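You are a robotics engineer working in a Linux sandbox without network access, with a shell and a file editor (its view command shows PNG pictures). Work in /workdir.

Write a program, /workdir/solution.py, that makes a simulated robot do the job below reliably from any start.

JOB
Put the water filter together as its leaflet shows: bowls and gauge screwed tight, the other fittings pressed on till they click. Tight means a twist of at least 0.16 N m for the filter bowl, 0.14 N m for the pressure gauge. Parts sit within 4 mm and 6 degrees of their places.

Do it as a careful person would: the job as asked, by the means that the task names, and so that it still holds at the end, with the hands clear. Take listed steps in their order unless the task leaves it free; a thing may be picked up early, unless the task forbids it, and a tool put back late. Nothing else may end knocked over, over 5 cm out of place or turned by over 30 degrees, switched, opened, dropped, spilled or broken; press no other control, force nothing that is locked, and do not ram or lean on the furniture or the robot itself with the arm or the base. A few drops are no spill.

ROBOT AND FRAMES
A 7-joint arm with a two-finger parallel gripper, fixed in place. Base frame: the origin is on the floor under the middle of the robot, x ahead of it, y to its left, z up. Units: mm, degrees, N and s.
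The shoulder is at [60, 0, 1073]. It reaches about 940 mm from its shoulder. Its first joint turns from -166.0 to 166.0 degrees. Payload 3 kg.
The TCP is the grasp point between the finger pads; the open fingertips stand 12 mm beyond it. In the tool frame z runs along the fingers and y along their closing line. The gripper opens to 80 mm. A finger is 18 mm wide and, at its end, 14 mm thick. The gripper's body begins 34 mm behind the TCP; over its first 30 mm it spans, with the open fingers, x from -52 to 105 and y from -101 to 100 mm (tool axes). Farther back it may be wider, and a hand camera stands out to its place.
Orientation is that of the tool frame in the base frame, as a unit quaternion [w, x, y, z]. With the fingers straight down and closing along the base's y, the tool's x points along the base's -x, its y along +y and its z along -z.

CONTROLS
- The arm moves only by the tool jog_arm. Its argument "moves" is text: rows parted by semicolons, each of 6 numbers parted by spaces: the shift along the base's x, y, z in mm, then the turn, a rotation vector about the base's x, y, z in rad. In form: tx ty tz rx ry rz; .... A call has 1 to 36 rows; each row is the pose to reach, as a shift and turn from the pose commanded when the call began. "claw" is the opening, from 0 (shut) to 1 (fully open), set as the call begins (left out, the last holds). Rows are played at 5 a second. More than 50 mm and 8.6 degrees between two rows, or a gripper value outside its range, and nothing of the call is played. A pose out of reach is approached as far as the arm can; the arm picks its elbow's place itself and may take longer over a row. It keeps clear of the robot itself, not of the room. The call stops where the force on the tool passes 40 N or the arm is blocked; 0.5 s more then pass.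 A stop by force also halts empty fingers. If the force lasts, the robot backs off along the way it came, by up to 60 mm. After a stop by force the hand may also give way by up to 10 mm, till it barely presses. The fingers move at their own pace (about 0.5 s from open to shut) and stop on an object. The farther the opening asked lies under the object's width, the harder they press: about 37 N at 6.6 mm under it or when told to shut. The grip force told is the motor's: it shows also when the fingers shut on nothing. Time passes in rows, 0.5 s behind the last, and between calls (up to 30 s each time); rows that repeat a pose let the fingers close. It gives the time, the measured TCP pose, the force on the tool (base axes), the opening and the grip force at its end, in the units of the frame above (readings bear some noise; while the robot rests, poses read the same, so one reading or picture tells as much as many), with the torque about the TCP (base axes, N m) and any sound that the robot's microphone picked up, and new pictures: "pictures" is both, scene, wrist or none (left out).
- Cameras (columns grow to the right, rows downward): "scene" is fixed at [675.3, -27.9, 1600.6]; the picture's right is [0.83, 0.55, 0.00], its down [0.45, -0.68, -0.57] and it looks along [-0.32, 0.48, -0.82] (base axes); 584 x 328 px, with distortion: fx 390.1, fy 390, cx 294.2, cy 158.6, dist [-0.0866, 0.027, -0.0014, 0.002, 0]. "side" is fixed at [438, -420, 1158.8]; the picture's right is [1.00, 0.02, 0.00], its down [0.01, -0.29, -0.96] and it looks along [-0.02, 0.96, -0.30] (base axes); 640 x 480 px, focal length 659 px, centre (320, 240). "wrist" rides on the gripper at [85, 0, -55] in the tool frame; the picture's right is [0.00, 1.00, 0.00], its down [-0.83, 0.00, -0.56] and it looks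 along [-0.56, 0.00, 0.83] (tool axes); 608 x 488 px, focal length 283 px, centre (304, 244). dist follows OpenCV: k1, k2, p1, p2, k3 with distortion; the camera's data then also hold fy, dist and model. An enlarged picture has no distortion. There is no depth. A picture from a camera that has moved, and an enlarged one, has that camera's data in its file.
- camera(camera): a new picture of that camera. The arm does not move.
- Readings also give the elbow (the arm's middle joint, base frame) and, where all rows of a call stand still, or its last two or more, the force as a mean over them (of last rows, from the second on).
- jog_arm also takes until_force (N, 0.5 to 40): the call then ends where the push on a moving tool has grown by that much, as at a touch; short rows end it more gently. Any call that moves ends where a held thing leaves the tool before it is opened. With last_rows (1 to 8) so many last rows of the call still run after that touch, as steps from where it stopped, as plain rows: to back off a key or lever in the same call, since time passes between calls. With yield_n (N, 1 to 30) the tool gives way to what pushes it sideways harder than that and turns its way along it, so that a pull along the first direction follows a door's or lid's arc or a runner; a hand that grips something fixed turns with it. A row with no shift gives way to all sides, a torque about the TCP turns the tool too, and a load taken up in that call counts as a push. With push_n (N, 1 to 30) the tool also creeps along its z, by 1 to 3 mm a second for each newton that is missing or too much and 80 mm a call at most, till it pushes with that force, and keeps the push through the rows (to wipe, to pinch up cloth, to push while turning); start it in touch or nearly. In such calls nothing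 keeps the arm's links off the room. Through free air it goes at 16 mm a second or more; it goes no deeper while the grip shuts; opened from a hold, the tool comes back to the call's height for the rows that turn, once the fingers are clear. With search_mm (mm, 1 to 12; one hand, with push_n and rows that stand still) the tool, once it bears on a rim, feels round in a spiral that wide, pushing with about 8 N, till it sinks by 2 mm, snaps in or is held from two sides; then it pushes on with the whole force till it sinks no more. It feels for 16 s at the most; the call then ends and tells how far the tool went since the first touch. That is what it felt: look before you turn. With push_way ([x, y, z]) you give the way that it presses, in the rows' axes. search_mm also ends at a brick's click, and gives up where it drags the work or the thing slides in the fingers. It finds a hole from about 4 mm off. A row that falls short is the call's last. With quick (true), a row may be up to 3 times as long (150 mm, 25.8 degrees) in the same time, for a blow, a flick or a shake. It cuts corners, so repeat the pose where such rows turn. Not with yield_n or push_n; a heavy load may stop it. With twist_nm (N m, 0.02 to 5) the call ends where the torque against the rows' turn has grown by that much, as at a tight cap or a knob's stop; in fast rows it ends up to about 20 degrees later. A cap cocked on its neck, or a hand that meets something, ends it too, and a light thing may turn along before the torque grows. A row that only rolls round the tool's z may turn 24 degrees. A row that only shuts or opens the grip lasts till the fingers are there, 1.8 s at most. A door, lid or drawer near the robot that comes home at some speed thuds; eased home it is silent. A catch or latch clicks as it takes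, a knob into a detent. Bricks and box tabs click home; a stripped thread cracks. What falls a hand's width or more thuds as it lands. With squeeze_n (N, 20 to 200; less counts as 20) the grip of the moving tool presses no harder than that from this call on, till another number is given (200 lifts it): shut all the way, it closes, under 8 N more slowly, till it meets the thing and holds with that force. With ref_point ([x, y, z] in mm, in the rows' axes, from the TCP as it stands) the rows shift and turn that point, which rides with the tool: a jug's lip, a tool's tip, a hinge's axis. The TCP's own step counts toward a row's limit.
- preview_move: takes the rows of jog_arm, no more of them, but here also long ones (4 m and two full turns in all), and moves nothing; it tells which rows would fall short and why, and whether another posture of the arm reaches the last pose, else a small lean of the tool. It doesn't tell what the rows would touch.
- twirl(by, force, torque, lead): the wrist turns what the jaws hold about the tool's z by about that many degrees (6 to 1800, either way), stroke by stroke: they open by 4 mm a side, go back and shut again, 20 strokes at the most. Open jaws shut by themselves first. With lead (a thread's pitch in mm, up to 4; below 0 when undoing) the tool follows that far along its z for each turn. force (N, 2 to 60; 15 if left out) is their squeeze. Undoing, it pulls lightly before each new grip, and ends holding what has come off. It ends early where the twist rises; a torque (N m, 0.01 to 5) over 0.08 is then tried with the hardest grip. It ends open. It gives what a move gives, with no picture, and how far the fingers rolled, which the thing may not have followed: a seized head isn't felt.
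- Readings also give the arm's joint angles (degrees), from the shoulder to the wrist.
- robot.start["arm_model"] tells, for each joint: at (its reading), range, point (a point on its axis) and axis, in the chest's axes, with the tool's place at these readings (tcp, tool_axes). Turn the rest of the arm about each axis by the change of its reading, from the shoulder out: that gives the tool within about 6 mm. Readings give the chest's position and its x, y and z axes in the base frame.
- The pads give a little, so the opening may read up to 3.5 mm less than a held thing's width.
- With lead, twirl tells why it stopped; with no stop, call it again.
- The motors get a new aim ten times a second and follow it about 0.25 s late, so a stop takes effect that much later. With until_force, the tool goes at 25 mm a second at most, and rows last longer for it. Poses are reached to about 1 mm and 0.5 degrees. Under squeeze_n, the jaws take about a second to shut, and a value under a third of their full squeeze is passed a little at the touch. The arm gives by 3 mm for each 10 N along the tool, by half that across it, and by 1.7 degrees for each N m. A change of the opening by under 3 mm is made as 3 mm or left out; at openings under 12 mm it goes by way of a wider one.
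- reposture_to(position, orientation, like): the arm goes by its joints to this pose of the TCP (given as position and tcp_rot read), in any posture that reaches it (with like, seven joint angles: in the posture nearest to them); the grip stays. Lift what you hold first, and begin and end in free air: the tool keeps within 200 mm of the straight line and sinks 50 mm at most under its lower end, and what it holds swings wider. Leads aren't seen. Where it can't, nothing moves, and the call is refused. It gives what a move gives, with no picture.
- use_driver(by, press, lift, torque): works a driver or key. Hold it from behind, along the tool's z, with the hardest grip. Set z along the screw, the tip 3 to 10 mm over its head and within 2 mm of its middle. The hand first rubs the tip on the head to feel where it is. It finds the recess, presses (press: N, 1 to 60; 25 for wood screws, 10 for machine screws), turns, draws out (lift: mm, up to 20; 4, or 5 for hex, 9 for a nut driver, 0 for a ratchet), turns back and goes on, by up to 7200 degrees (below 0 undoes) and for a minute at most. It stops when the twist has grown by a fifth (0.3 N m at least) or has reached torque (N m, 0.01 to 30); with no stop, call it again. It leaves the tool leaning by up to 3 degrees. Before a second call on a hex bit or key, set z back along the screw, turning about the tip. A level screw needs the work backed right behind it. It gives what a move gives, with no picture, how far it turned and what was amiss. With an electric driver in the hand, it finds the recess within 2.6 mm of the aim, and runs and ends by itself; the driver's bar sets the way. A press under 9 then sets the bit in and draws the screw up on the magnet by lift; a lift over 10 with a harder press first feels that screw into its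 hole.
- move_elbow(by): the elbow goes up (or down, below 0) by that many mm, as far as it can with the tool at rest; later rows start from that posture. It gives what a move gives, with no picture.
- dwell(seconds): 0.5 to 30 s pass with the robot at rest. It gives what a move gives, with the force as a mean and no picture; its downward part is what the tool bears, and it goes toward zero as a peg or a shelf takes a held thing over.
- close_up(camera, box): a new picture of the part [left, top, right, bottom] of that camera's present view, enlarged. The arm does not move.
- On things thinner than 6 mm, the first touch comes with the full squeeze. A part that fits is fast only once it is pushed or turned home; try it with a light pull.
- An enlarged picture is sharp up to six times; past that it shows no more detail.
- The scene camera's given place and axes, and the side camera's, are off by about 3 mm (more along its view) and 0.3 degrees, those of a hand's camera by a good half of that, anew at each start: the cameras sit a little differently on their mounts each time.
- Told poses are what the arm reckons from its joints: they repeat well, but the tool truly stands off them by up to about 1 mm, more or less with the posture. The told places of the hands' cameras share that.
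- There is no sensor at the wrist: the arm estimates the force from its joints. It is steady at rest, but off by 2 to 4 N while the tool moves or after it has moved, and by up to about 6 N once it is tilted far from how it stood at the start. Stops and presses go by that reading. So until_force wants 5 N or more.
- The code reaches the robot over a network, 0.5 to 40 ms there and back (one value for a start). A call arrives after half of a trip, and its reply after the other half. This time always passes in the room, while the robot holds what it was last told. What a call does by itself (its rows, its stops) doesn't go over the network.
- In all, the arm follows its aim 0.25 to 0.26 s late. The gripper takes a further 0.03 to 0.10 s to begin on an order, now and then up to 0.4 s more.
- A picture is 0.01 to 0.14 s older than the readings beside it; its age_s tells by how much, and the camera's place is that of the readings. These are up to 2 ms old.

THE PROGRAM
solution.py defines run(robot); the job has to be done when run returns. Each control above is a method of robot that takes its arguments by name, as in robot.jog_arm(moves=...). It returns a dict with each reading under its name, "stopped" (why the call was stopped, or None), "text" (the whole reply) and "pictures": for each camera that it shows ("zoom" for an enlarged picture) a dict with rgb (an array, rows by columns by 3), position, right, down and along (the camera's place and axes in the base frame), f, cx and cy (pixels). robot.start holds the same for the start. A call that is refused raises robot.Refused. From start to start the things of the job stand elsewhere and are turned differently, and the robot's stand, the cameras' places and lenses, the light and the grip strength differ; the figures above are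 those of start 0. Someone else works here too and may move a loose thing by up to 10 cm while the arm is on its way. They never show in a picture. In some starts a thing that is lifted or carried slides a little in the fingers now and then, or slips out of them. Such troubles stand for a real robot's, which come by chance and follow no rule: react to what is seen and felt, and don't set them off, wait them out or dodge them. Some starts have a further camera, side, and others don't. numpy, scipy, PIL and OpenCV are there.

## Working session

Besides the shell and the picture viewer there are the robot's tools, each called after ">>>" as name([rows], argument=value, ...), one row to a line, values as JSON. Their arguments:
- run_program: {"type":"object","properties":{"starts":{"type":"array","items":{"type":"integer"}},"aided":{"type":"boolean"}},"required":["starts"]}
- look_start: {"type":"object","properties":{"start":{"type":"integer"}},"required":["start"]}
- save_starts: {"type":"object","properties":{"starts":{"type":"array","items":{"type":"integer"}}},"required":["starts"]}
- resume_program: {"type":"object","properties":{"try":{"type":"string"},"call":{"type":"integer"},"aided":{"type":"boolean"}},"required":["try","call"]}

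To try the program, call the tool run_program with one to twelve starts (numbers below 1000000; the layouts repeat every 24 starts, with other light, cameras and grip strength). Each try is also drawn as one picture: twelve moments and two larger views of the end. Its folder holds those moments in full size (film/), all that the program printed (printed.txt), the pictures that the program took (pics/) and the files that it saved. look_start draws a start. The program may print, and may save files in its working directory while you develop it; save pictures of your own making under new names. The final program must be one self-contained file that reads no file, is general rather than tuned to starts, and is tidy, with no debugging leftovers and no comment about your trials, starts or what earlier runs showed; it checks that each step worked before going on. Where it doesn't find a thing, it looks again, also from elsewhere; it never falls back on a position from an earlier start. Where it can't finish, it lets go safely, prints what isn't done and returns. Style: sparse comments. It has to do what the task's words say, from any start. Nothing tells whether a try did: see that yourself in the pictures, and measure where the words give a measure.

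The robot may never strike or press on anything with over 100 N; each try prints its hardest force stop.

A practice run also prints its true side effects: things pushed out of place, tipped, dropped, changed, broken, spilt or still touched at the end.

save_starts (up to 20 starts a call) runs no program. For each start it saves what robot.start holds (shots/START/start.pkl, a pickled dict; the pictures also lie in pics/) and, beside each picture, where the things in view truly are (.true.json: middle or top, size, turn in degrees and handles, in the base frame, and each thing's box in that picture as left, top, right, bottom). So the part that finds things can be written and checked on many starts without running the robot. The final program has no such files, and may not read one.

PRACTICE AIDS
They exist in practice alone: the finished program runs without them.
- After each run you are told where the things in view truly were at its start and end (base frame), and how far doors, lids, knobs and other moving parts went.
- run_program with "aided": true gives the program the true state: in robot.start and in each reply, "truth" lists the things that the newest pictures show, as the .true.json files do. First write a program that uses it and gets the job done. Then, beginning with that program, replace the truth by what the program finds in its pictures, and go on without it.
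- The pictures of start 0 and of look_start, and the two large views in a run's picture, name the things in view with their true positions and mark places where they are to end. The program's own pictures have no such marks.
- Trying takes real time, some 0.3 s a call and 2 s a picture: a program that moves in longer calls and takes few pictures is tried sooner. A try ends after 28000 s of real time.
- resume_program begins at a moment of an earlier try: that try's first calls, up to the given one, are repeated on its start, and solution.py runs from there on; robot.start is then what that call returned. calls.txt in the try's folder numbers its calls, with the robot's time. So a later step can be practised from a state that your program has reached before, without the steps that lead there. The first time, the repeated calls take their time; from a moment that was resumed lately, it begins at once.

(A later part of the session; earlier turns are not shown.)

```bash
cd /workdir && cat prog/d_arm.py prog/e_plan.py prog/f_hand.py
```

```text
# ---------------------------------------------------------------- the arm

class Arm:
    """The arm's kinematics, for many postures (in rad) at once."""

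    def __init__(self, start):
        model = start["arm_model"]
        self.at = np.radians(model["at"])
        self.low, self.high = np.radians(model["range"]).T + np.radians([[4], [-4]])
        self.low[3] = np.radians(38)
        self.axes = unit(np.array(model["axis"], float))
        self.points = np.array(model["point"], float) + start["chest position"]
        self.shoulder = self.points[1]
        self.mishaps = []
        self.tool = np.eye(4)
        self.tool = inv(self.forward(np.radians([start["joint angles"]]))[0][0]) @ tool_pose(start)

    def over(self, spot, height):
        """A frame in easy reach at that height over the table near the spot, its x away from the shoulder."""
        out = spot - self.shoulder[:2]
        return shift(*self.shoulder[:2], TABLE + height) @ turn(Z, heading(out)) @ shift(np.clip(norm(out), 450, 680))

    def forward(self, q):
        """The tool's poses, and the joints' points and axes."""
        R, t = np.tile(np.eye(3), (len(q), 1, 1)), np.zeros((len(q), 3))
        points, axes = [], []
        for point, axis, change in zip(self.points, self.axes, (q - self.at).T[..., None, None]):
            points.append(R @ point + t)
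            axes.append(R @ axis)
            K = np.cross(np.eye(3), axis)
            R = R @ (np.eye(3) + np.sin(change) * K + (1 - np.cos(change)) * (K @ K))
            t = points[-1] - R @ point
        return pose(R, t) @ self.tool, np.stack(points, 1), np.stack(axes, 1)

    def postures(self, tools):
        """Elbow-up postures for these tool poses, and which of them get there."""
        wrist = tools[:, :3, 3] - 207 * tools[:, :3, 2] - self.shoulder
        q = np.tile(np.radians([0, 20, 0, 110, 0, 50, 0]), (len(tools), 1))
        q[:, 0] = np.arctan2(wrist[:, 1], wrist[:, 0])
        R = (inv(self.forward(q)[0]) @ tools)[:, :3, :3]
        middle = (self.low[6] + self.high[6]) / 2
        roll = np.arctan2(R[:, 1, 0] - R[:, 0, 1], R[:, 0, 0] + R[:, 1, 1])
        q[:, 6] = (roll - middle + np.pi) % (2 * np.pi) - np.pi + middle
        for _ in range(12):
            now, points, axes = self.forward(q)
            off = np.cross(now[:, :3, :3], tools[:, :3, :3], axis=1).sum(2) / 2
            miss = np.hstack([(tools[:, :3, 3] - now[:, :3, 3]) / 300, off])
            J = np.concatenate([np.cross(axes, now[:, None, :3, 3] - points) / 300, axes], 2)
            J[:, 2] = 0
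            move = (J @ np.linalg.solve(J.transpose(0, 2, 1) @ J + 1e-3 * np.eye(6), miss[..., None]))[..., 0]
            q = np.clip(q + move / np.maximum(1, 1.5 * np.abs(move).max(1, keepdims=True)), self.low, self.high)
        return q, norm(miss, axis=1) < 0.004

    def strain(self, q):
        """A cost for joints near their limits and for a wrist that is nearly straight."""
        room = np.degrees(np.minimum(q - self.low, self.high - q))
        return (2 * np.clip(1 - room / [20, 20, 20, 25, 20, 55, 25], 0, 1) ** 2).sum(1) + (
            np.clip(np.degrees(np.abs(q[:, 4])) / 45 - 1, 0, 2) ** 2)
# ---------------------------------------------------------------- planning

FINGER_SKIN = skin(fingers(2), 7)
HAND_SKIN = np.concatenate([skin(HAND, 14), skin([post(55, -260, -165)], 28)])
LINK_SKIN = 70 * unit(np.array([(x, y, z) for x in (-1, 0, 1) for y in (-1, 0, 1) for z in (-1, 0)], float))
GAP = 10
TILTS = np.arange(-24, 24) * 7.5


def finger_skin(opening):
    return FINGER_SKIN + np.sign(FINGER_SKIN) * Y * (np.asarray(opening)[..., None, None] / 2 - 1)


def cloud(poses, points):
    """Points under each of the poses, as x, y and z of shape (poses, points)."""
    poses = np.float32(poses)
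    return np.moveaxis(poses[:, :3, :3] @ np.float32(points).swapaxes(-1, -2) + poses[:, :3, 3:], 1, 0)


class Relief:
    """The solids seen from above, grown by margins of 1.5, 3, 4.5, 7.5, 12 and 18 mm."""
    CELL = 1.5

    def __init__(self, solids):
        spans = np.array([s.frame[:2, 3] + np.outer((-1, 1), np.abs(s.frame[:2, :3]) @ s.half) for s in solids])
        self.corner = np.float32(spans.min((0, 1)) - 25)
        self.size = ((spans.max((0, 1)) + 25 - self.corner) / self.CELL).astype(int).tolist()
        top = np.zeros(self.size, np.float32)
        for solid, ((i, j), (k, m)) in zip(solids, ((spans - self.corner) / self.CELL).astype(int)):
            spots = self.corner + (np.moveaxis(np.mgrid[i:k + 1, j:m + 1], 0, -1) + 0.5) * self.CELL
            heights = 2000 - solid.entry(np.insert(spots, 2, 2000, -1), -Z)
            top[i:k + 1, j:m + 1] = np.maximum(top[i:k + 1, j:m + 1], heights)
        self.layers = []
        for cells in (1, 1, 1, 2, 3, 4):
            disc = np.uint8(np.hypot(*np.ogrid[-cells:cells + 1, -cells:cells + 1]) < cells + 0.3)
            top = cv2.dilate(top, disc) + 0.6 * cells * self.CELL
            self.layers.append(top)

    def cells(self, points):
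        i, j = (np.clip((points[k] - self.corner[k]) / self.CELL, 0, self.size[k] - 1).astype(np.int32) for k in (0, 1))
        return i * self.size[1] + j

    def margins(self, points):
        """How many of the margins each row of a cloud keeps."""
        cells, kept = self.cells(points), np.full(len(points[2]), len(self.layers))
        close = points[2] <= self.layers[-1].take(cells)
        rows, cells, heights = close.nonzero()[0], cells[close], points[2][close]
        for count, layer in reversed(list(enumerate(self.layers))):
            kept[rows[heights <= layer.take(cells)]] = count
        return kept

    def rise(self, points):
        """How far each row of a cloud has to rise to keep the widest margin."""
        return (np.maximum(self.layers[-1].take(self.cells(points)), TABLE) - points[2]).max(-1)


@dataclass(eq=False)
class Move:
    """A thing is taken at `source` and let go at `target`, to end at `rest`; `grasp` is the tool in its frame.

    The goal is "seat", "stub" or "table". With no grip the thing is dragged.
    """
    thing: Thing
    seat: Seat
    goal: str
    rest: np.ndarray
    source: np.ndarray
    target: np.ndarray
    grasp: np.ndarray
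    grip: Grip
    cost: float


class Planner:
    """Chooses how to take and place the things of one kind, coming from above."""

    def __init__(self, arm, kind, held=None):
        self.arm, self.kind, self.held = arm, kind, held
        series = [(grip, grip.frame @ turn(Y, TILTS) @ DOWN @ shift(z=-back),
                   grip.cost + (back > 3) * (0.5 if grip.width < 45 else 2))
                  for grip in kind.grips for back in (3, 7)]
        if held:
            series.append((held.grip, held.grasp @ turn(Y, TILTS), 0))
        choices = [(grip, grasp, cost) for grip, grasps, cost in series for grasp in grasps]
        self.grips, self.grasps, self.prior = map(np.array, zip(*choices))
        self.widths = np.array([grip.width for grip in self.grips])

    def costs(self, tools, openings, T, relief, among=True):
        """The cost of each tool pose at the thing that stands at T, and the postures."""
        lean, slope = angle(tools[..., :3, 2], -Z), np.abs(90 - angle(tools[..., :3, 1], Z))
        openings = np.broadcast_to(openings, lean.shape)
        live = np.nonzero((lean < 92) & (slope < 20) & among)
        cost, q = np.full(lean.shape, np.inf), np.zeros(lean.shape + (7,))
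        own = Relief(Thing(self.kind, T).solids)
        for batch in np.array_split(np.transpose(live), len(live[0]) // 200 + 1):
            batch = tuple(batch.T)
            cost[batch] = self.crowding(tools[batch], openings[batch], relief, own)
        live = cost < np.inf
        q[live], reached = self.arm.postures(tools[live])
        joints = self.arm.forward(q[live])[1]
        links = np.concatenate([joints[:, 4:5] + share * (joints[:, 3:4] - joints[:, 4:5]) + LINK_SKIN
                                for share in (0, 0.2, 0.4)], 1)
        cost[live] += np.where(reached & (relief.rise(links.transpose(2, 0, 1)) < 0), self.arm.strain(q[live]), np.inf)
        for mishap in self.arm.mishaps:
            cost += 2 * ((norm(tools[..., :2, 3] - mishap[:2, 3], axis=-1) < 25)
                         & (np.abs(tools[..., :3, :3] - mishap[:3, :3]).max((-1, -2)) < 0.2))
        return cost + (lean / 45) ** 2 + (slope / 10) ** 2, q

    def crowding(self, tools, openings, relief, own):
        tips = cloud(tools, finger_skin(openings))
        cost = np.array([np.inf, 6, 2, 0.7, 0.2, 0, 0])[relief.margins(tips)]
        # A finger has room under the spout's arch.
        cost[(own.margins(tips) == 0) & (self.kind is not SPOUT) | (tips[2].min(1) < TABLE + 1.5)] = np.inf
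        free = cost < np.inf
        body = cloud(tools[free], HAND_SKIN)
        cost[free] += (np.array([np.inf, np.inf, np.inf, 3, 1, 0.3, 0])[relief.margins(body)]
                       + np.array([np.inf, np.inf, 2, 0.5, 0, 0, 0])[own.margins(body)]
                       + np.interp(body[2].min(1) - TABLE, (4, 15), (2, 0), left=np.inf))
        return cost

    def options(self, T, relief, among=True):
        """For each grasp of the thing at T its least cost, and the equivalent pose that has it."""
        poses = T @ self.kind.symmetries
        cost = self.costs(poses[:, None] @ self.grasps, self.widths + GAP, T, relief, among)[0]
        return cost.min(0), poses[cost.argmin(0)]

    def ease(self, T, relief):
        """The cost of the best grasp of the thing at T."""
        cost = (self.options(T, relief, self.prior < 0.1)[0] + self.prior).min()
        return cost if cost < 2 else (self.options(T, relief)[0] + self.prior).min()

    def askew(self, cost, poses):
        """The options when a squat thing may also be left leaning a little, to right itself."""
        index, steps = np.arange(len(cost)), np.arange(-3, 4)[:, None]
        other = index - index % len(TILTS) + (index + steps) % len(TILTS)
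        total = cost[other] + np.array([4, 1, 0.5, 0])[3 - np.abs(steps)]
        other = other[total.argmin(0), index]
        return total.min(0), poses[other] @ self.grasps[other] @ inv(self.grasps)

    def move(self, thing, seat, goal, relief, stops=(), straight=True):
        """The first move of the cheapest way to the goal, straight or by some of the stops (name, pose)."""
        if self.held:
            take, sources = np.full(len(self.grasps), np.inf), np.broadcast_to(thing.pose, self.grasps.shape)
            take[-len(TILTS) // 2] = 0
        else:
            take, sources = self.options(thing.pose, relief)
        exact = np.array([grip.exact for grip in self.grips])
        finish, targets = self.options(goal, relief, exact & (bool(stops) | (take < np.inf)))
        finish += (angle((targets @ self.grasps)[:, :3, 2], -Z) / 35) ** 2
        ways = [(finish if straight else finish + np.inf, targets, ("seat" if seat else "table", goal))]
        if stops:
            leave = [self.options(T, relief) for _, T in stops]
            arrive = [self.askew(*option) if name == "table" and self.kind.is_squat else option
                      for (name, _), option in zip(stops, leave)]
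            leave_cost, arrive_cost = (np.array([cost for cost, _ in side]) for side in (leave, arrive))
            onward = finish if straight else np.minimum(finish, 20)
            for _ in range(4):
                through = arrive_cost + (leave_cost + self.prior + onward).min(1, keepdims=True) + 3
                onward = np.minimum(onward, through.min(0))
            ways += zip(through, (poses for _, poses in arrive), stops)
        total = take + self.prior + np.array([way[0] for way in ways])
        way, k = np.unravel_index(total.argmin(), total.shape)
        return Move(thing, seat, *ways[way][2], sources[k], ways[way][1][k], self.grasps[k], self.grips[k],
                    total[way, k])

    def drag(self, thing, relief, ahead, allowed):
        """The best stroke of the fingertips on top of a thing to where it can be taken among the things `ahead`."""
        points = apply(thing.pose, skin(self.kind.solids, 3))
        top = points[points[:, 2] > points[:, 2].max() - 1.5].mean(0)
        top[2] = points[:, 2].max() + 3
        tools = (turn(Z, np.arange(24) * 15)[:, None] @ turn(Y, np.arange(-3, 4) * 15) @ DOWN).reshape(-1, 4, 4)
        tools = shift(*top) @ tools @ shift(9 * np.sign(tools[:, 2, 0].round(2)), 0, -12)
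        best = Move(thing, None, "table", *[None] * 5, np.inf)
        for way in turn(Z, np.arange(24) * 15)[:, :3, 0]:
            starts = shift(*-5 * way) @ tools
            cost = self.costs(starts, 0, thing.pose, relief)[0]
            for distance in range(15, 200, 15):
                step = shift(*distance * way)
                T = step @ thing.pose
                if not allowed(T) or not relief.margins(cloud(shift(z=[4]) @ T, self.kind.skin))[0]:
                    break
                cost = np.maximum(cost, self.costs(step @ starts, 0, T, relief, cost < np.inf)[0])
                total = cost.min() + distance / 20
                if total >= best.cost:
                    break
                total += self.ease(T, ahead)
                if total < best.cost:
                    best = Move(thing, None, "table", T, thing.pose, T, inv(thing.pose) @ starts[cost.argmin()], None,
                                total)
        return best

    def stroke(self, T, depth, relief):
        """The best grasp for screwing the thing at T down: cost, first tool pose, degrees and width."""
        step = 7.5
        tools = (T @ turn(Z, -np.arange(48) * step))[:, None] @ self.grasps
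        steep = angle(self.grasps[:, :3, 2], -Z) < 50
        (high, q), (low, _) = (self.costs(level @ tools, self.widths + GAP, level @ T, relief, steep)
                               for level in shift(z=[0, -depth]))
        cost = worst = np.maximum(high, low) + self.prior
        best = (np.inf, None, 0, 0)
        for n in range(1, 17):
            wraps = np.abs(np.roll(q[..., 6], -n, 0) - np.roll(q[..., 6], 1 - n, 0)) > 1
            worst = np.maximum(worst, np.where(wraps, np.inf, np.roll(cost, -n, 0)))
            first, k = np.unravel_index(worst.argmin(), worst.shape)
            total = worst[first, k] + 20 / n
            if total < best[0]:
                best = (total, tools[first, k], n * step, self.widths[k])
        return best
# ---------------------------------------------------------------- moving and looking

def paced(path, mm, degrees):
    """Poses along a path, no farther apart than that."""
    path = np.array(path)
    far, turned = apart(path[1:], path[:-1])
    along = np.r_[0, np.cumsum(np.maximum(far / mm, turned / degrees) + 1e-6)]
    marks = np.linspace(0, along[-1], int(along[-1] + 1.99))[1:]
    return list(pose(Slerp(along, Rotation.from_matrix(path[:, :3, :3]))(marks).as_matrix(),
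                     np.stack([np.interp(marks, along, path[:, k, 3]) for k in range(3)], 1)))


class Hand:
    def __init__(self, robot):
        self.robot, self.reading, self.arm = robot, robot.start, Arm(robot.start)
        self.aim, self.offset, self.gain, self.heard = self.pose, np.zeros(3), np.ones(3), ""

    @property
    def pose(self):
        return tool_pose(self.reading)

    @property
    def width(self):
        return self.reading["width"]

    def call(self, control, **arguments):
        try:
            self.reading = {**self.reading, **getattr(self.robot, control)(**arguments)}
        except self.robot.Refused as refusal:
            raise Trouble(f"refused: {refusal}") from None
        self.heard += "".join(line for line in self.reading["text"].splitlines() if "heard" in line)
        return self.reading["stopped"]

    def moves(self, poses):
        """The poses as rows, with turns that count on past half a circle."""
        rows, last = [], np.zeros(3)
        for T in poses:
            short = rotvec(T[:3, :3] @ self.aim[:3, :3].T)
            last = min(short, short - 2 * np.pi * unit(short), key=lambda vector: norm(vector - last))
            rows.append(" ".join(f"{value:.4f}" for value in (*(T - self.aim)[:3, 3], *last)))
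        return "; ".join(rows)

    def can_play(self, poses):
        self.call("preview_move", moves=self.moves(poses[::-1 - len(poses) // 36][::-1]))
        return "fall short" not in self.reading["text"]

    def play(self, poses, **options):
        """Goes through the poses, one a row. Tells whether a touch, twist or search that was asked for ended it."""
        for first in range(0, len(poses), 36):
            rows = poses[first:first + 36]
            stopped = self.call("jog_arm", moves=self.moves(rows), **options)
            far, turned = apart(self.pose, rows[-1])
            # Under a load the arm stands off its aim and comes back to it later.
            adrift = (far > 1.2 or turned > 1) and not options.keys() & {"claw", "twist_nm"}
            self.aim = self.pose if stopped or adrift else rows[-1]
            if "push_n" in options:
                return "two sides" in (stopped or "")
            if stopped and "asked" in stopped:
                return True
            if stopped:
                raise Trouble(stopped)
            if "out of reach" in self.reading["text"] and (far > 4 or turned > 3):
                raise FellShort("the arm fell short")
        return False

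    def rise(self, mm, back=0):
        """Backs off along the fingers, then rises."""
        clear = self.aim @ shift(z=-back)
        self.play(paced([self.aim, clear, shift(z=mm) @ clear], 20, 7))

    def unwind(self):
        """Rises as far as the joints allow, and takes a plain posture high over the table."""
        with suppress(FellShort):
            self.rise(max(0, TABLE + 330 - self.aim[2, 3]))
        goals = self.arm.over(self.aim[:2, 3], 380) @ turn(Z, [-60, 0, 60, 120, 180]) @ DOWN
        postures = np.degrees(self.arm.postures(goals)[0])
        for k in np.argsort(np.abs(postures[:, 6] - self.reading["joint angles"][6])):
            with suppress(Trouble):
                self.call("reposture_to", position=goals[k, :3, 3].tolist(), like=postures[k].tolist(),
                          orientation=np.roll(Rotation.from_matrix(goals[k, :3, :3]).as_quat(), 1).tolist())
                break
        self.aim = self.pose

    def descend(self, goal, mm, force):
        """Goes across to stand over the goal, then down till a touch. Tells how high above it that was."""
        above = shift(z=self.aim[2, 3] - goal[2, 3]) @ goal
        self.play(paced([self.aim, above], 5, 2) + paced([above, goal], mm, 2), until_force=force)
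        return self.pose[2, 3] - goal[2, 3]

    def stay(self, rows, **options):
        self.play([self.aim] * rows, **options)

    def open(self, opening):
        self.stay(1, claw=min(opening, 80) / 80)

    def release(self, width):
        """Opens around a fixed thing, and rocks a pad free if it has caught on that."""
        self.open(width + GAP)
        if norm(self.reading["ft_force"][:2]) > 4:
            self.open(width + GAP / 2)
            self.play(list(self.aim @ turn(X, [1.5, 3, 3, 1.5, 0, -1.5, -3, -3, -1.5, 0, 0])))
            self.open(width + GAP)

    def close(self, squeeze):
        self.stay(4, claw=0, squeeze_n=squeeze)

    def push(self, force, rows=8, **options):
        return self.play([self.aim] * rows, push_n=force, push_way=[0, 0, -1], **options)

    def skin(self, load=()):
        return np.concatenate([HAND_SKIN, finger_skin(self.width), np.reshape(load, (-1, 3))])

    def way_to(self, goal, relief, load, floor):
        """A way to the goal, or to as far above it as keeps off the relief and `floor` mm over the table."""
        posture = self.arm.postures(goal[None])[0][0]
        now = np.radians(self.reading["joint angles"])
        path = self.arm.forward(np.linspace(now, posture, int(np.abs(posture - now).max() / 0.02) + 2))[0]
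        path[0], path[-1] = self.aim, goal
        points = cloud(path, self.skin(load))
        rise = np.maximum(relief.rise(points) + 10, TABLE + floor - points[2].min(1))
        level = maximum_filter1d(path[:, 2, 3] + np.maximum(rise, 0), 7)
        path[:, 2, 3] = np.minimum(np.maximum.accumulate(level), np.maximum.accumulate(level[::-1])[::-1])
        return paced([self.aim, path[0]], 30, 7) + [path[0]] + paced(path, 40, 7)

    def travel(self, *whither):
        if not self.can_play(self.way_to(*whither)):
            self.unwind()
        self.play(self.way_to(*whither))

    def look(self, box=None):
        self.stay(2, pictures="none" if box else "wrist")
        if box:
            self.call("close_up", camera="wrist", box=box)
        picture = self.reading["pictures"]["zoom" if box else "wrist"]
        return View(picture, self.pose, self.width, self.offset, self.gain)

    def calibrate(self):
        """Takes the camera's colour cast and its true place from the open fingers."""
        self.open(80)
        view = self.look([114, 250, 494, 488])
        gain = white_gain(view, self.width)
        view.rgb *= gain
        offset, score = camera_offset(view, self.width)
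        self.gain = self.gain * gain
        if score > 0.5:
            self.offset = self.offset + offset
        return score > 0.5
```

```bash
cd /workdir && cat prog/g_world.py
```

```text
# ---------------------------------------------------------------- what stands where

def assembly(seats):
    """The base's shape with these seats filled."""
    return replace(BASE, details=BASE.details + [s.moved(seat.place) for seat in seats for s in seat.kind.solids])


def swivels(thing):
    """The thing's pose and, where a nozzle is all that shows its heading, two more beside it."""
    pivot = shift(*thing.pose[:3, 3])
    return pivot @ turn(Z, (0, 25, -25) if thing.kind is ELBOW else (0,)) @ inv(pivot) @ thing.pose


class World:
    """The things as last seen, and the seats that are done."""

    def __init__(self, arm):
        self.arm, self.things, self.done = arm, [], []
        self.base = self.site = self.ground = None

    def of(self, *kinds):
        return [thing for thing in self.things if thing.kind in kinds]

    def wanted(self, kind):
        return kind.count - len(self.of(kind)) - sum(seat.kind is kind for seat in self.done)

    def solids(self, but=()):
        return [solid for thing in self.things if thing not in but for solid in thing.solids]

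    def relief(self, but=(), more=()):
        return Relief([block((0, 0, 0), (1, 1, 1)), *self.solids(but), *more])

    def reach(self, spots):
        return norm(spots[..., :2] - self.arm.shoulder[:2], axis=-1)

    def inside(self, spot):
        """How far a spot lies inside the part of the table on which the things first stood."""
        return cv2.pointPolygonTest(self.ground, (float(spot[0]), float(spot[1])), True)

    def open_seats(self):
        """The seats of the leaflet's present step that may be filled next."""
        step = next(([seat for seat in step if seat not in self.done] for step in STEPS
                     if not set(step) <= set(self.done)), [])
        return [seat for seat in step if seat.kind.count == 1 or seat is step[0]]

    def start_of(self, seat):
        return self.base.pose @ seat.place @ shift(z=seat.thread)

    def finish(self, thing):
        self.things.remove(thing)
        self.done.append(thing.seat)
        self.base.kind, self.base.doubts = assembly(self.done), 0

    def put(self, thing, T):
        if thing is self.base:
            for rider in self.things:
                if rider.seat:
                    rider.pose = T @ inv(thing.pose) @ rider.pose
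        thing.pose = T

    def follow(self, thing, views):
        """Refits a thing. Tells whether the views bear it out; None if they show too little of its place."""
        others = self.solids([thing])
        if judge(thing.kind, thing.pose, views, others)[2] < 0.15:
            return None
        T, score = best_fit(thing.kind, swivels(thing), views, others, 6)
        if score < thing.kind.sure * (1 if apart(T, thing.pose)[0] > 3 else 0.5):
            return False
        self.put(thing, T)
        return True

    def hiders(self, kind, but=()):
        return self.solids([*but, *self.of(HOLDER) * (kind is SPOUT)])

    def refind(self, thing, views):
        """Searches around the place of a thing that may have shifted or tipped."""
        found = detect(thing.kind, 1, views, self.hiders(thing.kind, [thing]), (thing.middle[:2], 130),
                       swivels(thing), tumbled=thing.doubts > 2)
        if found:
            thing.pose = found[0].pose
        return bool(found)

    def is_there(self, thing, views):
        if thing.seat:
            return thing.doubts < 2
        return self.refind(thing, views) if thing.doubts else self.follow(thing, views) is not False

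    def search(self, kind, views, around, tumbled=False):
        if self.wanted(kind) > 0:
            found = detect(kind, self.wanted(kind), views, self.hiders(kind), around, tumbled=tumbled)
            self.things += found
            if kind is SPOUT and found and found[0].pose[2, 2] > 0.9:
                self.things = [thing for thing in self.things if thing.kind is not HOLDER]
                self.things.append(Thing(HOLDER, found[0].pose @ inv(SPOUT.rests[0])))

    def search_seat(self, seat, views):
        """Looks whether a missing part has fallen onto its post."""
        if self.wanted(seat.kind) > 0:
            starts = self.start_of(seat) @ turn(Z, np.arange(1 if seat.kind.is_round else 12) * 30)
            T, score = best_fit(seat.kind, starts, views, self.solids(), 6, (0.7, 0.7, 4, 0.5, 0.5, 20), starts[0])
            if score > 0.42:
                self.things.append(Thing(seat.kind, starts[0] if seat.turns else T, seat))

    def find_base(self, views):
        if self.base and self.follow(self.base, views) is not False:
            return True
        others = self.solids([thing for thing in self.things if thing.seat or thing is self.base])
        found = detect(assembly(self.done), 1, views, others, (self.arm.shoulder[:2], 1100))
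        if found and self.base:
            self.put(self.base, found[0].pose)
        elif found:
            self.base = found[0]
            self.things += found
        return bool(found)

    def take_stock(self, views, held, thorough):
        """Forgets the loose things that have gone, and searches around the base for what is missing."""
        middle, first = self.base.pose[:2, 3], self.ground is None
        if first:
            self.search(LEAFLET, views, (middle + 450 * unit(middle - self.arm.shoulder[:2]), 700))
        gone = [thing for thing in self.of(*LIDS, *PARTS) if thing is not held and not self.is_there(thing, views)]
        self.things = [thing for thing in self.things if thing not in gone]
        for kind in [lid for lid in LIDS if first or any(thing.kind is lid for thing in gone)] + PARTS:
            self.search(kind, views, (middle, 520))
        if first:
            self.ground = cv2.convexHull(np.float32(
                [thing.pose[:2, 3] if thing.kind is LEAFLET else thing.middle[:2] for thing in self.things]))
        elif thorough:
            for seat in self.open_seats():
                self.search_seat(seat, views)
            for kind in PARTS:
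                self.search(kind, views, (middle, 520), tumbled=True)

    def free_spots(self, thing):
        """A few spots on the table with room around them, in easy reach."""
        low, high = self.ground.min((0, 1)), self.ground.max((0, 1))
        spots = np.mgrid[low[0]:high[0]:15, low[1]:high[1]:15].reshape(2, -1).T
        inside = np.array([self.inside(spot) for spot in spots])
        spots, inside = spots[inside > 10], inside[inside > 10]
        points = np.concatenate([s.surface(15) for s in self.solids([thing]) + Thing(assembly(SEATS), self.site).solids])
        tall = np.clip((points[:, 2] - TABLE - 30) * 0.4, 0, 30)
        room = np.array([(norm(points[:, :2] - spot, axis=1) - tall).min() for spot in spots])
        merit = np.minimum(room, np.minimum(inside + 35, 80))
        merit -= 0.25 * np.maximum(0, np.abs(self.reach(spots) - 600) - 70)
        chosen = []
        for _ in range(2):
            chosen.append(spots[merit.argmax()])
            merit[norm(spots - chosen[-1], axis=1) < 90] = -np.inf
        return chosen

    def stops(self, thing, seat, relief):
        """Poses in which a thing may be left on its way: on the table, or loosely on its stub."""
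        kind = thing.kind
        rests = kind.rests[1:] if kind is SPOUT else [
            rest for rest in kind.rests if rest[2, 2] > -0.9 or thing.pose[2, 2] < -0.9]
        stops = [("table", shift(*spot, TABLE) @ turn(Z, way) @ shift(*-apply(rest, kind.middle)[:2]) @ rest)
                 for spot in self.free_spots(thing) for rest in rests
                 for way in range(0, 1 if kind.is_round and abs(rest[2, 2]) > 0.9 else 360, 30)]
        if kind is SPOUT and seat in self.open_seats():
            stops += [("stub", self.start_of(seat) @ shift(z=2) @ turn(Z, way)) for way in range(0, 360, 15)]
        return [(name, T) for name, T in stops
                if relief.margins(cloud(shift(z=[24 * (name == "stub")]) @ T, kind.skin))[0] > 3]

    def route(self, thing, seat, straight=True, held=None):
        planner, relief = Planner(self.arm, thing.kind, held), self.relief([thing])
        move = planner.move(thing, seat, self.start_of(seat), relief, straight=straight)
        if move.cost > 5.5 and (held or planner.ease(thing.pose, relief) < np.inf):
            move = planner.move(thing, seat, self.start_of(seat), relief, self.stops(thing, seat, relief), straight)
        return move

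    def set_aside(self, thing):
        seat = next(seat for seat in SEATS if seat.kind is thing.kind and seat not in self.done)
        return self.route(thing, seat, straight=False)

    def unblocking(self, cases):
        """Moves that take a part out of the hand's way to a thing at some pose, the most helpful first."""
        blockers = []
        for thing, T in cases:
            planner = Planner(self.arm, thing.kind)
            near = [other for other in self.of(*PARTS) if other is not thing and norm(other.middle - T[:3, 3]) < 250]
            if planner.ease(T, self.relief([thing, *near])) + 1 < planner.ease(T, self.relief([thing])):
                blockers += [(min(planner.ease(T, self.relief([thing, other])), 20)
                              + norm(other.middle - T[:3, 3]) / 100, other) for other in near]
        for _, other in sorted(blockers, key=lambda entry: entry[0]):
            yield self.set_aside(other)

    def dragging(self, things):
        """Strokes that bring one of these to where it can be taken when its turn has come."""
        for thing in things:
            last = max(k for k, seat in enumerate(SEATS) if seat.kind is thing.kind)
            ahead = self.relief([thing], Thing(assembly(SEATS[:last]), self.base.pose).solids)
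            planner, limit = Planner(self.arm, thing.kind), min(self.inside(thing.middle), 0)
            if planner.ease(thing.pose, ahead) == np.inf:
                yield planner.drag(thing, self.relief([thing]), ahead,
                                   lambda T: self.inside(apply(T, thing.kind.middle)) >= limit)

    def shut_in_by(self, move):
        """The loose parts that would be hard to take once this move's seat is filled."""
        loose = self.of(*PARTS)
        now, then = self.relief(loose), self.relief(loose, Thing(move.thing.kind, move.target).solids)
        for thing in loose:
            if thing is not move.thing and norm(thing.middle[:2] - move.target[:2, 3]) < 330:
                planner = Planner(self.arm, thing.kind)
                cost = planner.ease(thing.pose, then)
                if cost > 4 and cost >= planner.ease(thing.pose, now) + 1:
                    yield thing

    def askance(self, poses):
        """By how many degrees the base's front faces away from the robot."""
        return angle(poses[..., :2, 1], poses[..., :2, 3] - self.arm.shoulder[:2])

    def hemmed_in(self, parts, site):
        """Those of the parts that are hard to take with the base at this site."""
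        relief = self.relief([self.base, *self.of(*PARTS)], Thing(BASE, site).solids)
        return (part for part in parts if Planner(self.arm, part.kind).ease(part.pose, relief) > 7.5)

    def siting(self):
        """Moves toward a site at which the bare base faces the robot and leaves room to take every part."""
        base, parts = self.base, self.of(*PARTS)
        backward = bool(self.askance(base.pose) > 100)
        stuck = set(self.hemmed_in(parts, base.pose)) - set(self.hemmed_in(parts, shift(z=-100) @ base.pose))
        if not (backward or stuck):
            return
        x, y, way = np.mgrid[-140:141:20, -140:141:20, -30:31:10].reshape(3, -1)
        sites = shift(x, y) @ base.pose @ turn(Z, 180 * backward + way)
        points = cloud(sites, BASE.skin)
        covers = {part: Relief(part.solids).margins(points) < 5 for part in parts}
        cost = (np.abs(self.reach(sites[:, :3, 3]) - 640) / 100 + np.hypot(x, y) / 200 + self.askance(sites) / 60
                + sum(covers.values()) + np.where(self.relief([base, *parts]).margins(points) < 6, np.inf, 0))
        for spout in self.of(SPOUT):
            cost += np.maximum(0, 190 - norm(sites[:, :2, 3] - spout.middle[:2], axis=1)) / 30
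        for k in np.argsort(cost)[:min(400, np.isfinite(cost).sum())]:
            if not any(self.hemmed_in(stuck, sites[k])):
                self.site = sites[k]
                in_the_way = [part for part in parts if covers[part][k]]
                yield from map(self.set_aside, in_the_way)
                if not in_the_way:
                    yield Planner(self.arm, BASE).move(base, None, sites[k], self.relief([base]))
                return

    def moves(self):
        """What could be done next, in the order of preference."""
        if not self.done:
            yield from self.siting()
        self.site = self.base.pose
        due = sorted(((thing, seat) for seat in self.open_seats() for thing in self.of(seat.kind)),
                     key=lambda pair: -pair[0].pose[2, 2])
        routes = []
        for thing, seat in due:
            routes.append(self.route(thing, seat))
            if routes[-1].cost < 1.5:
                break
        for move in sorted(routes, key=lambda move: move.cost)[:1]:
            if move.cost < np.inf and move.goal == "seat" and not move.thing.kind.is_squat:
                for thing in self.shut_in_by(move):
                    yield self.set_aside(thing)
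                    yield from self.unblocking([(thing, thing.pose)])
                    yield from self.dragging([thing])
            yield move
        yield from self.unblocking([(thing, T) for thing, seat in due for T in (thing.pose, self.start_of(seat))])
        yield from self.dragging([thing for thing, _ in due])

    def next_move(self):
        return next((move for move in self.moves() if move.cost < np.inf), None)
```

```bash
cd /workdir && cat prog/h_job.py
```

```text
# ---------------------------------------------------------------- the job

ON_POST = (0.7, 0.7, 4, 0.5, 0.5, 5)
FAST = (0.7, 0.7, 0.5, 0.5, 0.5, 10)
SURVEY = np.array([(-70, 230), (-70, -190), (-130, 10)])


class Job:
    def __init__(self, robot):
        self.hand = Hand(robot)
        self.world = World(self.hand.arm)
        self.held = self.placed = self.vantage = None
        self.upset, self.troubles, self.flaws = False, 0, []
        self.chance = np.random.default_rng(0)
        scene = robot.start["pictures"]["scene"]
        eye, along = np.array(scene["position"]), np.array(scene["along"])
        self.search_at = (eye + along * (TABLE - eye[2]) / along[2])[:2]

    def travel(self, goal, floor=40):
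        but, load = [], ()
        if self.held:
            but, load = [self.held.thing], apply(inv(self.held.grasp), self.held.thing.kind.skin)
        self.hand.travel(goal, self.world.relief(but), load, floor)

    def look(self):
        view = self.hand.look()
        if self.held:
            self.held.thing.pose = self.hand.pose @ inv(self.held.grasp)
        return view

    def look_down(self, spot):
        camera = self.hand.arm.over(spot, 460) @ turn(Z, 165) @ turn(Y, 34) @ DOWN
        self.travel(camera @ shift(-85, 0, 55), floor=150 if self.held else 300)
        return self.look()

    def look_across(self, tool):
        """A picture with the hand at that place, turned a quarter to the easier side."""
        arm = self.hand.arm
        poses = pose(rotation(np.outer((-1, 1), Z) * np.pi / 2) @ tool[:3, :3], tool[:3, 3])
        q, reached = arm.postures(poses)
        self.travel(poses[np.where(reached, arm.strain(q), np.inf).argmin()])
        return self.look()

    def survey(self):
        """Looks over the table from above, from other places after each trouble, and takes stock."""
        hand, world = self.hand, self.world
        jitter = self.chance.normal(0, 40 * np.clip(self.troubles - 1, 0, 2), (4, 2))
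        if world.ground is None and not hand.calibrate():
            self.look_down(self.search_at + jitter[3])
            hand.calibrate()
        views = [self.look_down(self.search_at + jitter[3])]
        middle = world.base.pose[:2, 3] if world.find_base(views) else self.search_at
        out = unit(middle - hand.arm.shoulder[:2])
        views += [self.look_down(middle + spot) for spot in (SURVEY + jitter[:3]) @ [out, (-out[1], out[0])]]
        if not world.find_base(views):
            raise Trouble("the base isn't to be seen")
        if world.ground is None:
            gain = neck_gain(views, world.base)
            hand.gain = hand.gain * gain
            for view in views:
                view.rgb *= gain
        world.take_stock(views, self.held and self.held.thing, thorough=self.troubles > 1)
        missing = [kind.name for kind in PARTS if world.wanted(kind) > 0]
        if missing and self.troubles < 3:
            raise Trouble("not to be seen: " + ", ".join(missing))
        self.search_at = None
        if self.held and self.held.seat:
            self.reroute(straight=self.held.goal == "seat" and self.troubles % 2 == 1)

    def reroute(self, straight):
        move = self.world.route(self.held.thing, self.held.seat, straight, self.held)
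        if move.cost < np.inf:
            self.held = move

    def confirm(self, thing, views):
        """Refits a thing. What two surveys have borne out is believed."""
        if self.world.follow(thing, views) is False and thing.doubts < 2:
            raise thing.trouble("isn't where it was")

    def check_room(self, tool, thing):
        points = cloud(shift(z=[2]) @ tool, self.hand.skin())
        if not self.world.relief([thing]).margins(points)[0]:
            raise Trouble(f"no room for the hand at the {thing.kind.name}")

    def hover(self, thing, tool, opening):
        """Brings the hand over a thing, and gives `tool` anew for where the thing is then seen."""
        hand, world = self.hand, self.world
        grasp = inv(thing.pose) @ tool
        hand.open(opening)
        above = shift(z=max(60, Relief(thing.solids).rise(cloud(tool[None], hand.skin()))[0])) @ tool
        views = [self.look_across(above)] if thing.kind is SPOUT else []
        self.travel(above)
        if hand.pose[2, 3] > above[2, 3] + 20 and hand.descend(above, 5, 10) > 5:
            raise Trouble("something is in the hand's way")
        views.append(self.look())
        if thing.seat:
            self.confirm(world.base, views)
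        if not thing.seat or thing.kind is SPOUT:
            self.confirm(thing, views)
        self.check_room(thing.pose @ grasp, thing)
        return thing.pose @ grasp

    def straddle(self, thing, tool, width):
        tool = self.hover(thing, tool, width + GAP)
        if self.hand.descend(tool, 5, 8) > 2:
            raise thing.trouble("doesn't fit between the fingers")
        return tool

    def grip(self, thing, width, squeeze=60):
        self.hand.close(20 if thing.kind is SEAL else squeeze)
        if not -6 < self.hand.width - width < 3:
            self.hand.open(width + GAP)
            raise thing.trouble("wasn't caught")

    def let_go(self, width, back=0):
        self.held = None
        self.hand.release(width)
        self.hand.rise(60, back)

    def set_down(self, thing, T):
        """Notes a thing as left on the table, to be looked for there."""
        thing.pose, thing.seat, thing.doubts, self.search_at = T, None, 1, T[:2, 3]

    def set_home(self, thing):
        """Notes a thing as fitted, to be inspected from just above the hand's place."""
        self.placed, self.vantage = thing, inv(self.world.base.pose) @ shift(z=60) @ self.hand.aim

    def drag(self, move):
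        hand = self.hand
        tool = self.hover(move.thing, move.source @ move.grasp, 0)
        if abs(hand.descend(shift(z=-10) @ tool, 2, 6) - 7) > 6:
            raise move.thing.trouble("wasn't felt under the fingers")
        start = shift(z=-2.5) @ hand.aim
        self.set_down(move.thing, move.rest)
        hand.play([start])
        hand.play(paced([start, move.target @ inv(move.source) @ start], 5, 2), until_force=10)
        hand.rise(60)

    def take(self, move):
        tool = self.straddle(move.thing, move.source @ move.grasp, move.grip.width)
        self.grip(move.thing, move.grip.width)
        off = inv(tool) @ self.hand.pose
        move.grasp = move.grasp @ shift(off[0, 3], 0, off[2, 3]) @ turn(Y, np.degrees(rotvec(off[:3, :3])[1]))
        self.held, move.thing.seat = move, None

    def lower(self, tool, force=10):
        """Lowers the held thing till it bears, feeling for its post if it comes down beside that."""
        hand, seat = self.hand, self.held.seat
        for _ in range(3):
            if hand.descend(shift(z=-2) @ tool, 3, 6) < 6 or hand.push(force, search_mm=5):
                return
            if hand.pose[2, 3] - tool[2, 3] < (seat.lead_in - seat.thread) / 2:
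                return
            tool = shift(*(hand.pose - tool)[:2, 3]) @ tool
        # A bowl may hang in its thread by now, so the screwing has to tell.
        if seat.kind is not BOWL:
            raise Trouble(f"the {seat.kind.name} doesn't go on")

    def press(self):
        hand = self.hand
        for force in (10, 17, 24, 30, 30):
            if "snap" not in hand.heard:
                hand.push(force)
        hand.push(2, rows=5)
        if "snap" not in hand.heard:
            raise Trouble(f"the {self.held.thing.kind.name} doesn't click")

    def deliver(self):
        hand, world, move = self.hand, self.world, self.held
        thing, seat, on_table = move.thing, move.seat, move.goal == "table"
        height = 30 if on_table else seat.lead_in - seat.thread + 10
        base = world.base.pose
        self.travel(shift(z=height) @ move.target @ move.grasp)
        for last in (False, True):
            if not on_table:
                self.confirm(world.base, [self.look()])
            moved = UPRIGHT if on_table else world.base.pose @ inv(base)
            tool = moved @ move.target @ move.grasp
            self.check_room(tool, thing)
            if last or hand.pose[2, 3] < tool[2, 3] + height + 25:
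                break
            if hand.descend(shift(z=height) @ tool, 5, 8) > 5:
                raise Trouble(f"the {thing.kind.name} met something")
        hand.heard = ""
        if on_table:
            if hand.descend(shift(z=-3) @ tool, 3, 6) > 20:
                raise Trouble(f"the {thing.kind.name} met something")
            self.set_down(thing, move.rest)
        elif move.goal == "stub":
            self.lower(shift(z=5) @ tool, force=4)
        else:
            self.lower(tool)
            if seat.clicks:
                self.press()
            if not seat.turns:
                self.set_home(thing)
        if not on_table:
            thing.pose, thing.seat, thing.turned, thing.doubts = moved @ move.rest, seat, 0, 0
        self.let_go(move.grip.width, back=35 * (move.goal == "stub"))

    def screw(self, thing):
        """Turns a thing down stroke by stroke, slowly near the end, till it resists two grips in a row."""
        hand, seat = self.hand, thing.seat
        cost, first, span, width = Planner(hand.arm, thing.kind).stroke(
            thing.pose, seat.thread, self.world.relief([thing]))
        if cost == np.inf:
            raise Trouble(f"no room to turn the {thing.kind.name}")
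        first = self.straddle(thing, first, width)
        axis, full, stops, gone = shift(*thing.pose[:3, 3]), 360 * seat.turns, 0, 0

        def helix(degrees, lead):
            depth = seat.thread * (min(thing.turned, full - 60) + lead) / full
            return list(axis @ shift(z=-depth) @ turn(Z, -degrees) @ inv(axis) @ first)

        while stops < 2:
            if thing.turned > 2 * full:
                thing.seat = None
                raise thing.trouble("doesn't tighten")
            if gone:
                hand.release(width)
                hand.play(helix(np.linspace(gone, 0, int(gone / 7.5) + 2)[1:], 0))
            self.grip(thing, width, 25 if thing.kind is BOWL else 30)
            fast = np.clip(full - 60 - thing.turned, 0, span) * (not stops)
            angles = np.r_[np.arange(0, fast, 7.5), np.arange(fast, span, 1.5), span][1:]
            stopped = hand.play(helix(angles, angles + 60), twist_nm=0.45)
            gone = apart(hand.pose, first)[1]
            stops = (stops + 1 if gone < 10 else 1) if stopped else 0
            thing.turned += gone
        self.set_home(thing)
        self.let_go(width)

    def inspect(self, thing):
        """Looks whether a thing sits in its place."""
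        world, seat = self.world, thing.seat
        if apart(self.hand.pose, world.base.pose @ self.vantage)[0] > 10:
            self.travel(world.base.pose @ self.vantage)
        views = [self.look()]
        self.confirm(world.base, views)
        others, place = world.solids([thing]), world.base.pose @ seat.place
        thing.pose, fast = place, seat.clicks or seat.turns
        T, score = best_fit(thing.kind, swivels(thing), views, others, 6, FAST if fast else ON_POST, place)
        shown = judge(thing.kind, T, views, others)[2] > 0.3
        self.placed = None
        if shown and not fast and (score < 0.2 or T[2, 3] > place[2, 3] + 4):
            thing.pose, thing.seat = T, seat if score >= 0.2 else None
            raise thing.trouble("isn't in its place")
        if score > 0.5 and not thing.kind.is_round and apart(T, place)[1] > 6:
            self.flaws.append(f"{thing.kind.name} (clicked on askew)")
        world.finish(thing)

    def recover(self):
        """Gets the hand clear after a trouble, and has the table surveyed."""
        hand, move = self.hand, self.held
        self.upset, self.troubles = False, self.troubles + 1
        if self.search_at is None:
            self.search_at = hand.pose[:2, 3]
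            hand.arm.mishaps.append(hand.pose)
        hand.stay(3)
        if move and hand.width < move.grip.width - 7:
            self.held = None
            if move.thing is self.world.base:
                move.thing.pose = move.source
            else:
                self.world.things.remove(move.thing)
        if not self.held:
            hand.release(hand.width)
        hand.unwind()

    def advance(self):
        world = self.world
        waiting = [thing for thing in world.things if thing.seat and thing.seat.turns]
        if self.upset:
            self.recover()
        elif self.search_at is not None:
            self.survey()
        elif self.held:
            self.deliver()
        elif self.placed:
            self.inspect(self.placed)
        elif waiting:
            self.screw(waiting[0])
        else:
            move = world.next_move()
            if move is None:
                raise Trouble(f"no way to fit the {world.open_seats()[0].kind.name}")
            (self.take if move.grip else self.drag)(move)

    def fill_seat(self):
        """Works till one more seat is done, and tells whether that came about."""
        done, self.troubles = len(self.world.done), 0
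        for _ in range(60):
            try:
                self.advance()
            except Trouble as trouble:
                print("Looking again:", trouble)
                self.upset = True
            if len(self.world.done) > done or self.troubles > 10:
                break
        return len(self.world.done) > done

    def withdraw(self):
        """Sets down what is still held, and clears the hand."""
        hand = self.hand
        with suppress(Trouble):
            if self.held and self.held.seat:
                self.reroute(straight=False)
                self.deliver()
        with suppress(Trouble):
            if self.held:
                hand.descend(shift(z=TABLE - hand.pose[2, 3]) @ hand.pose, 5, 6)
            self.let_go(hand.width)


def run(robot):
    job = Job(robot)
    while job.world.open_seats() and job.fill_seat():
        pass
    job.withdraw()
    left = job.flaws + [seat.kind.name for seat in SEATS if seat not in job.world.done]
    print("Not done: " + ", ".join(left) if left else "The filter is put together.")
```

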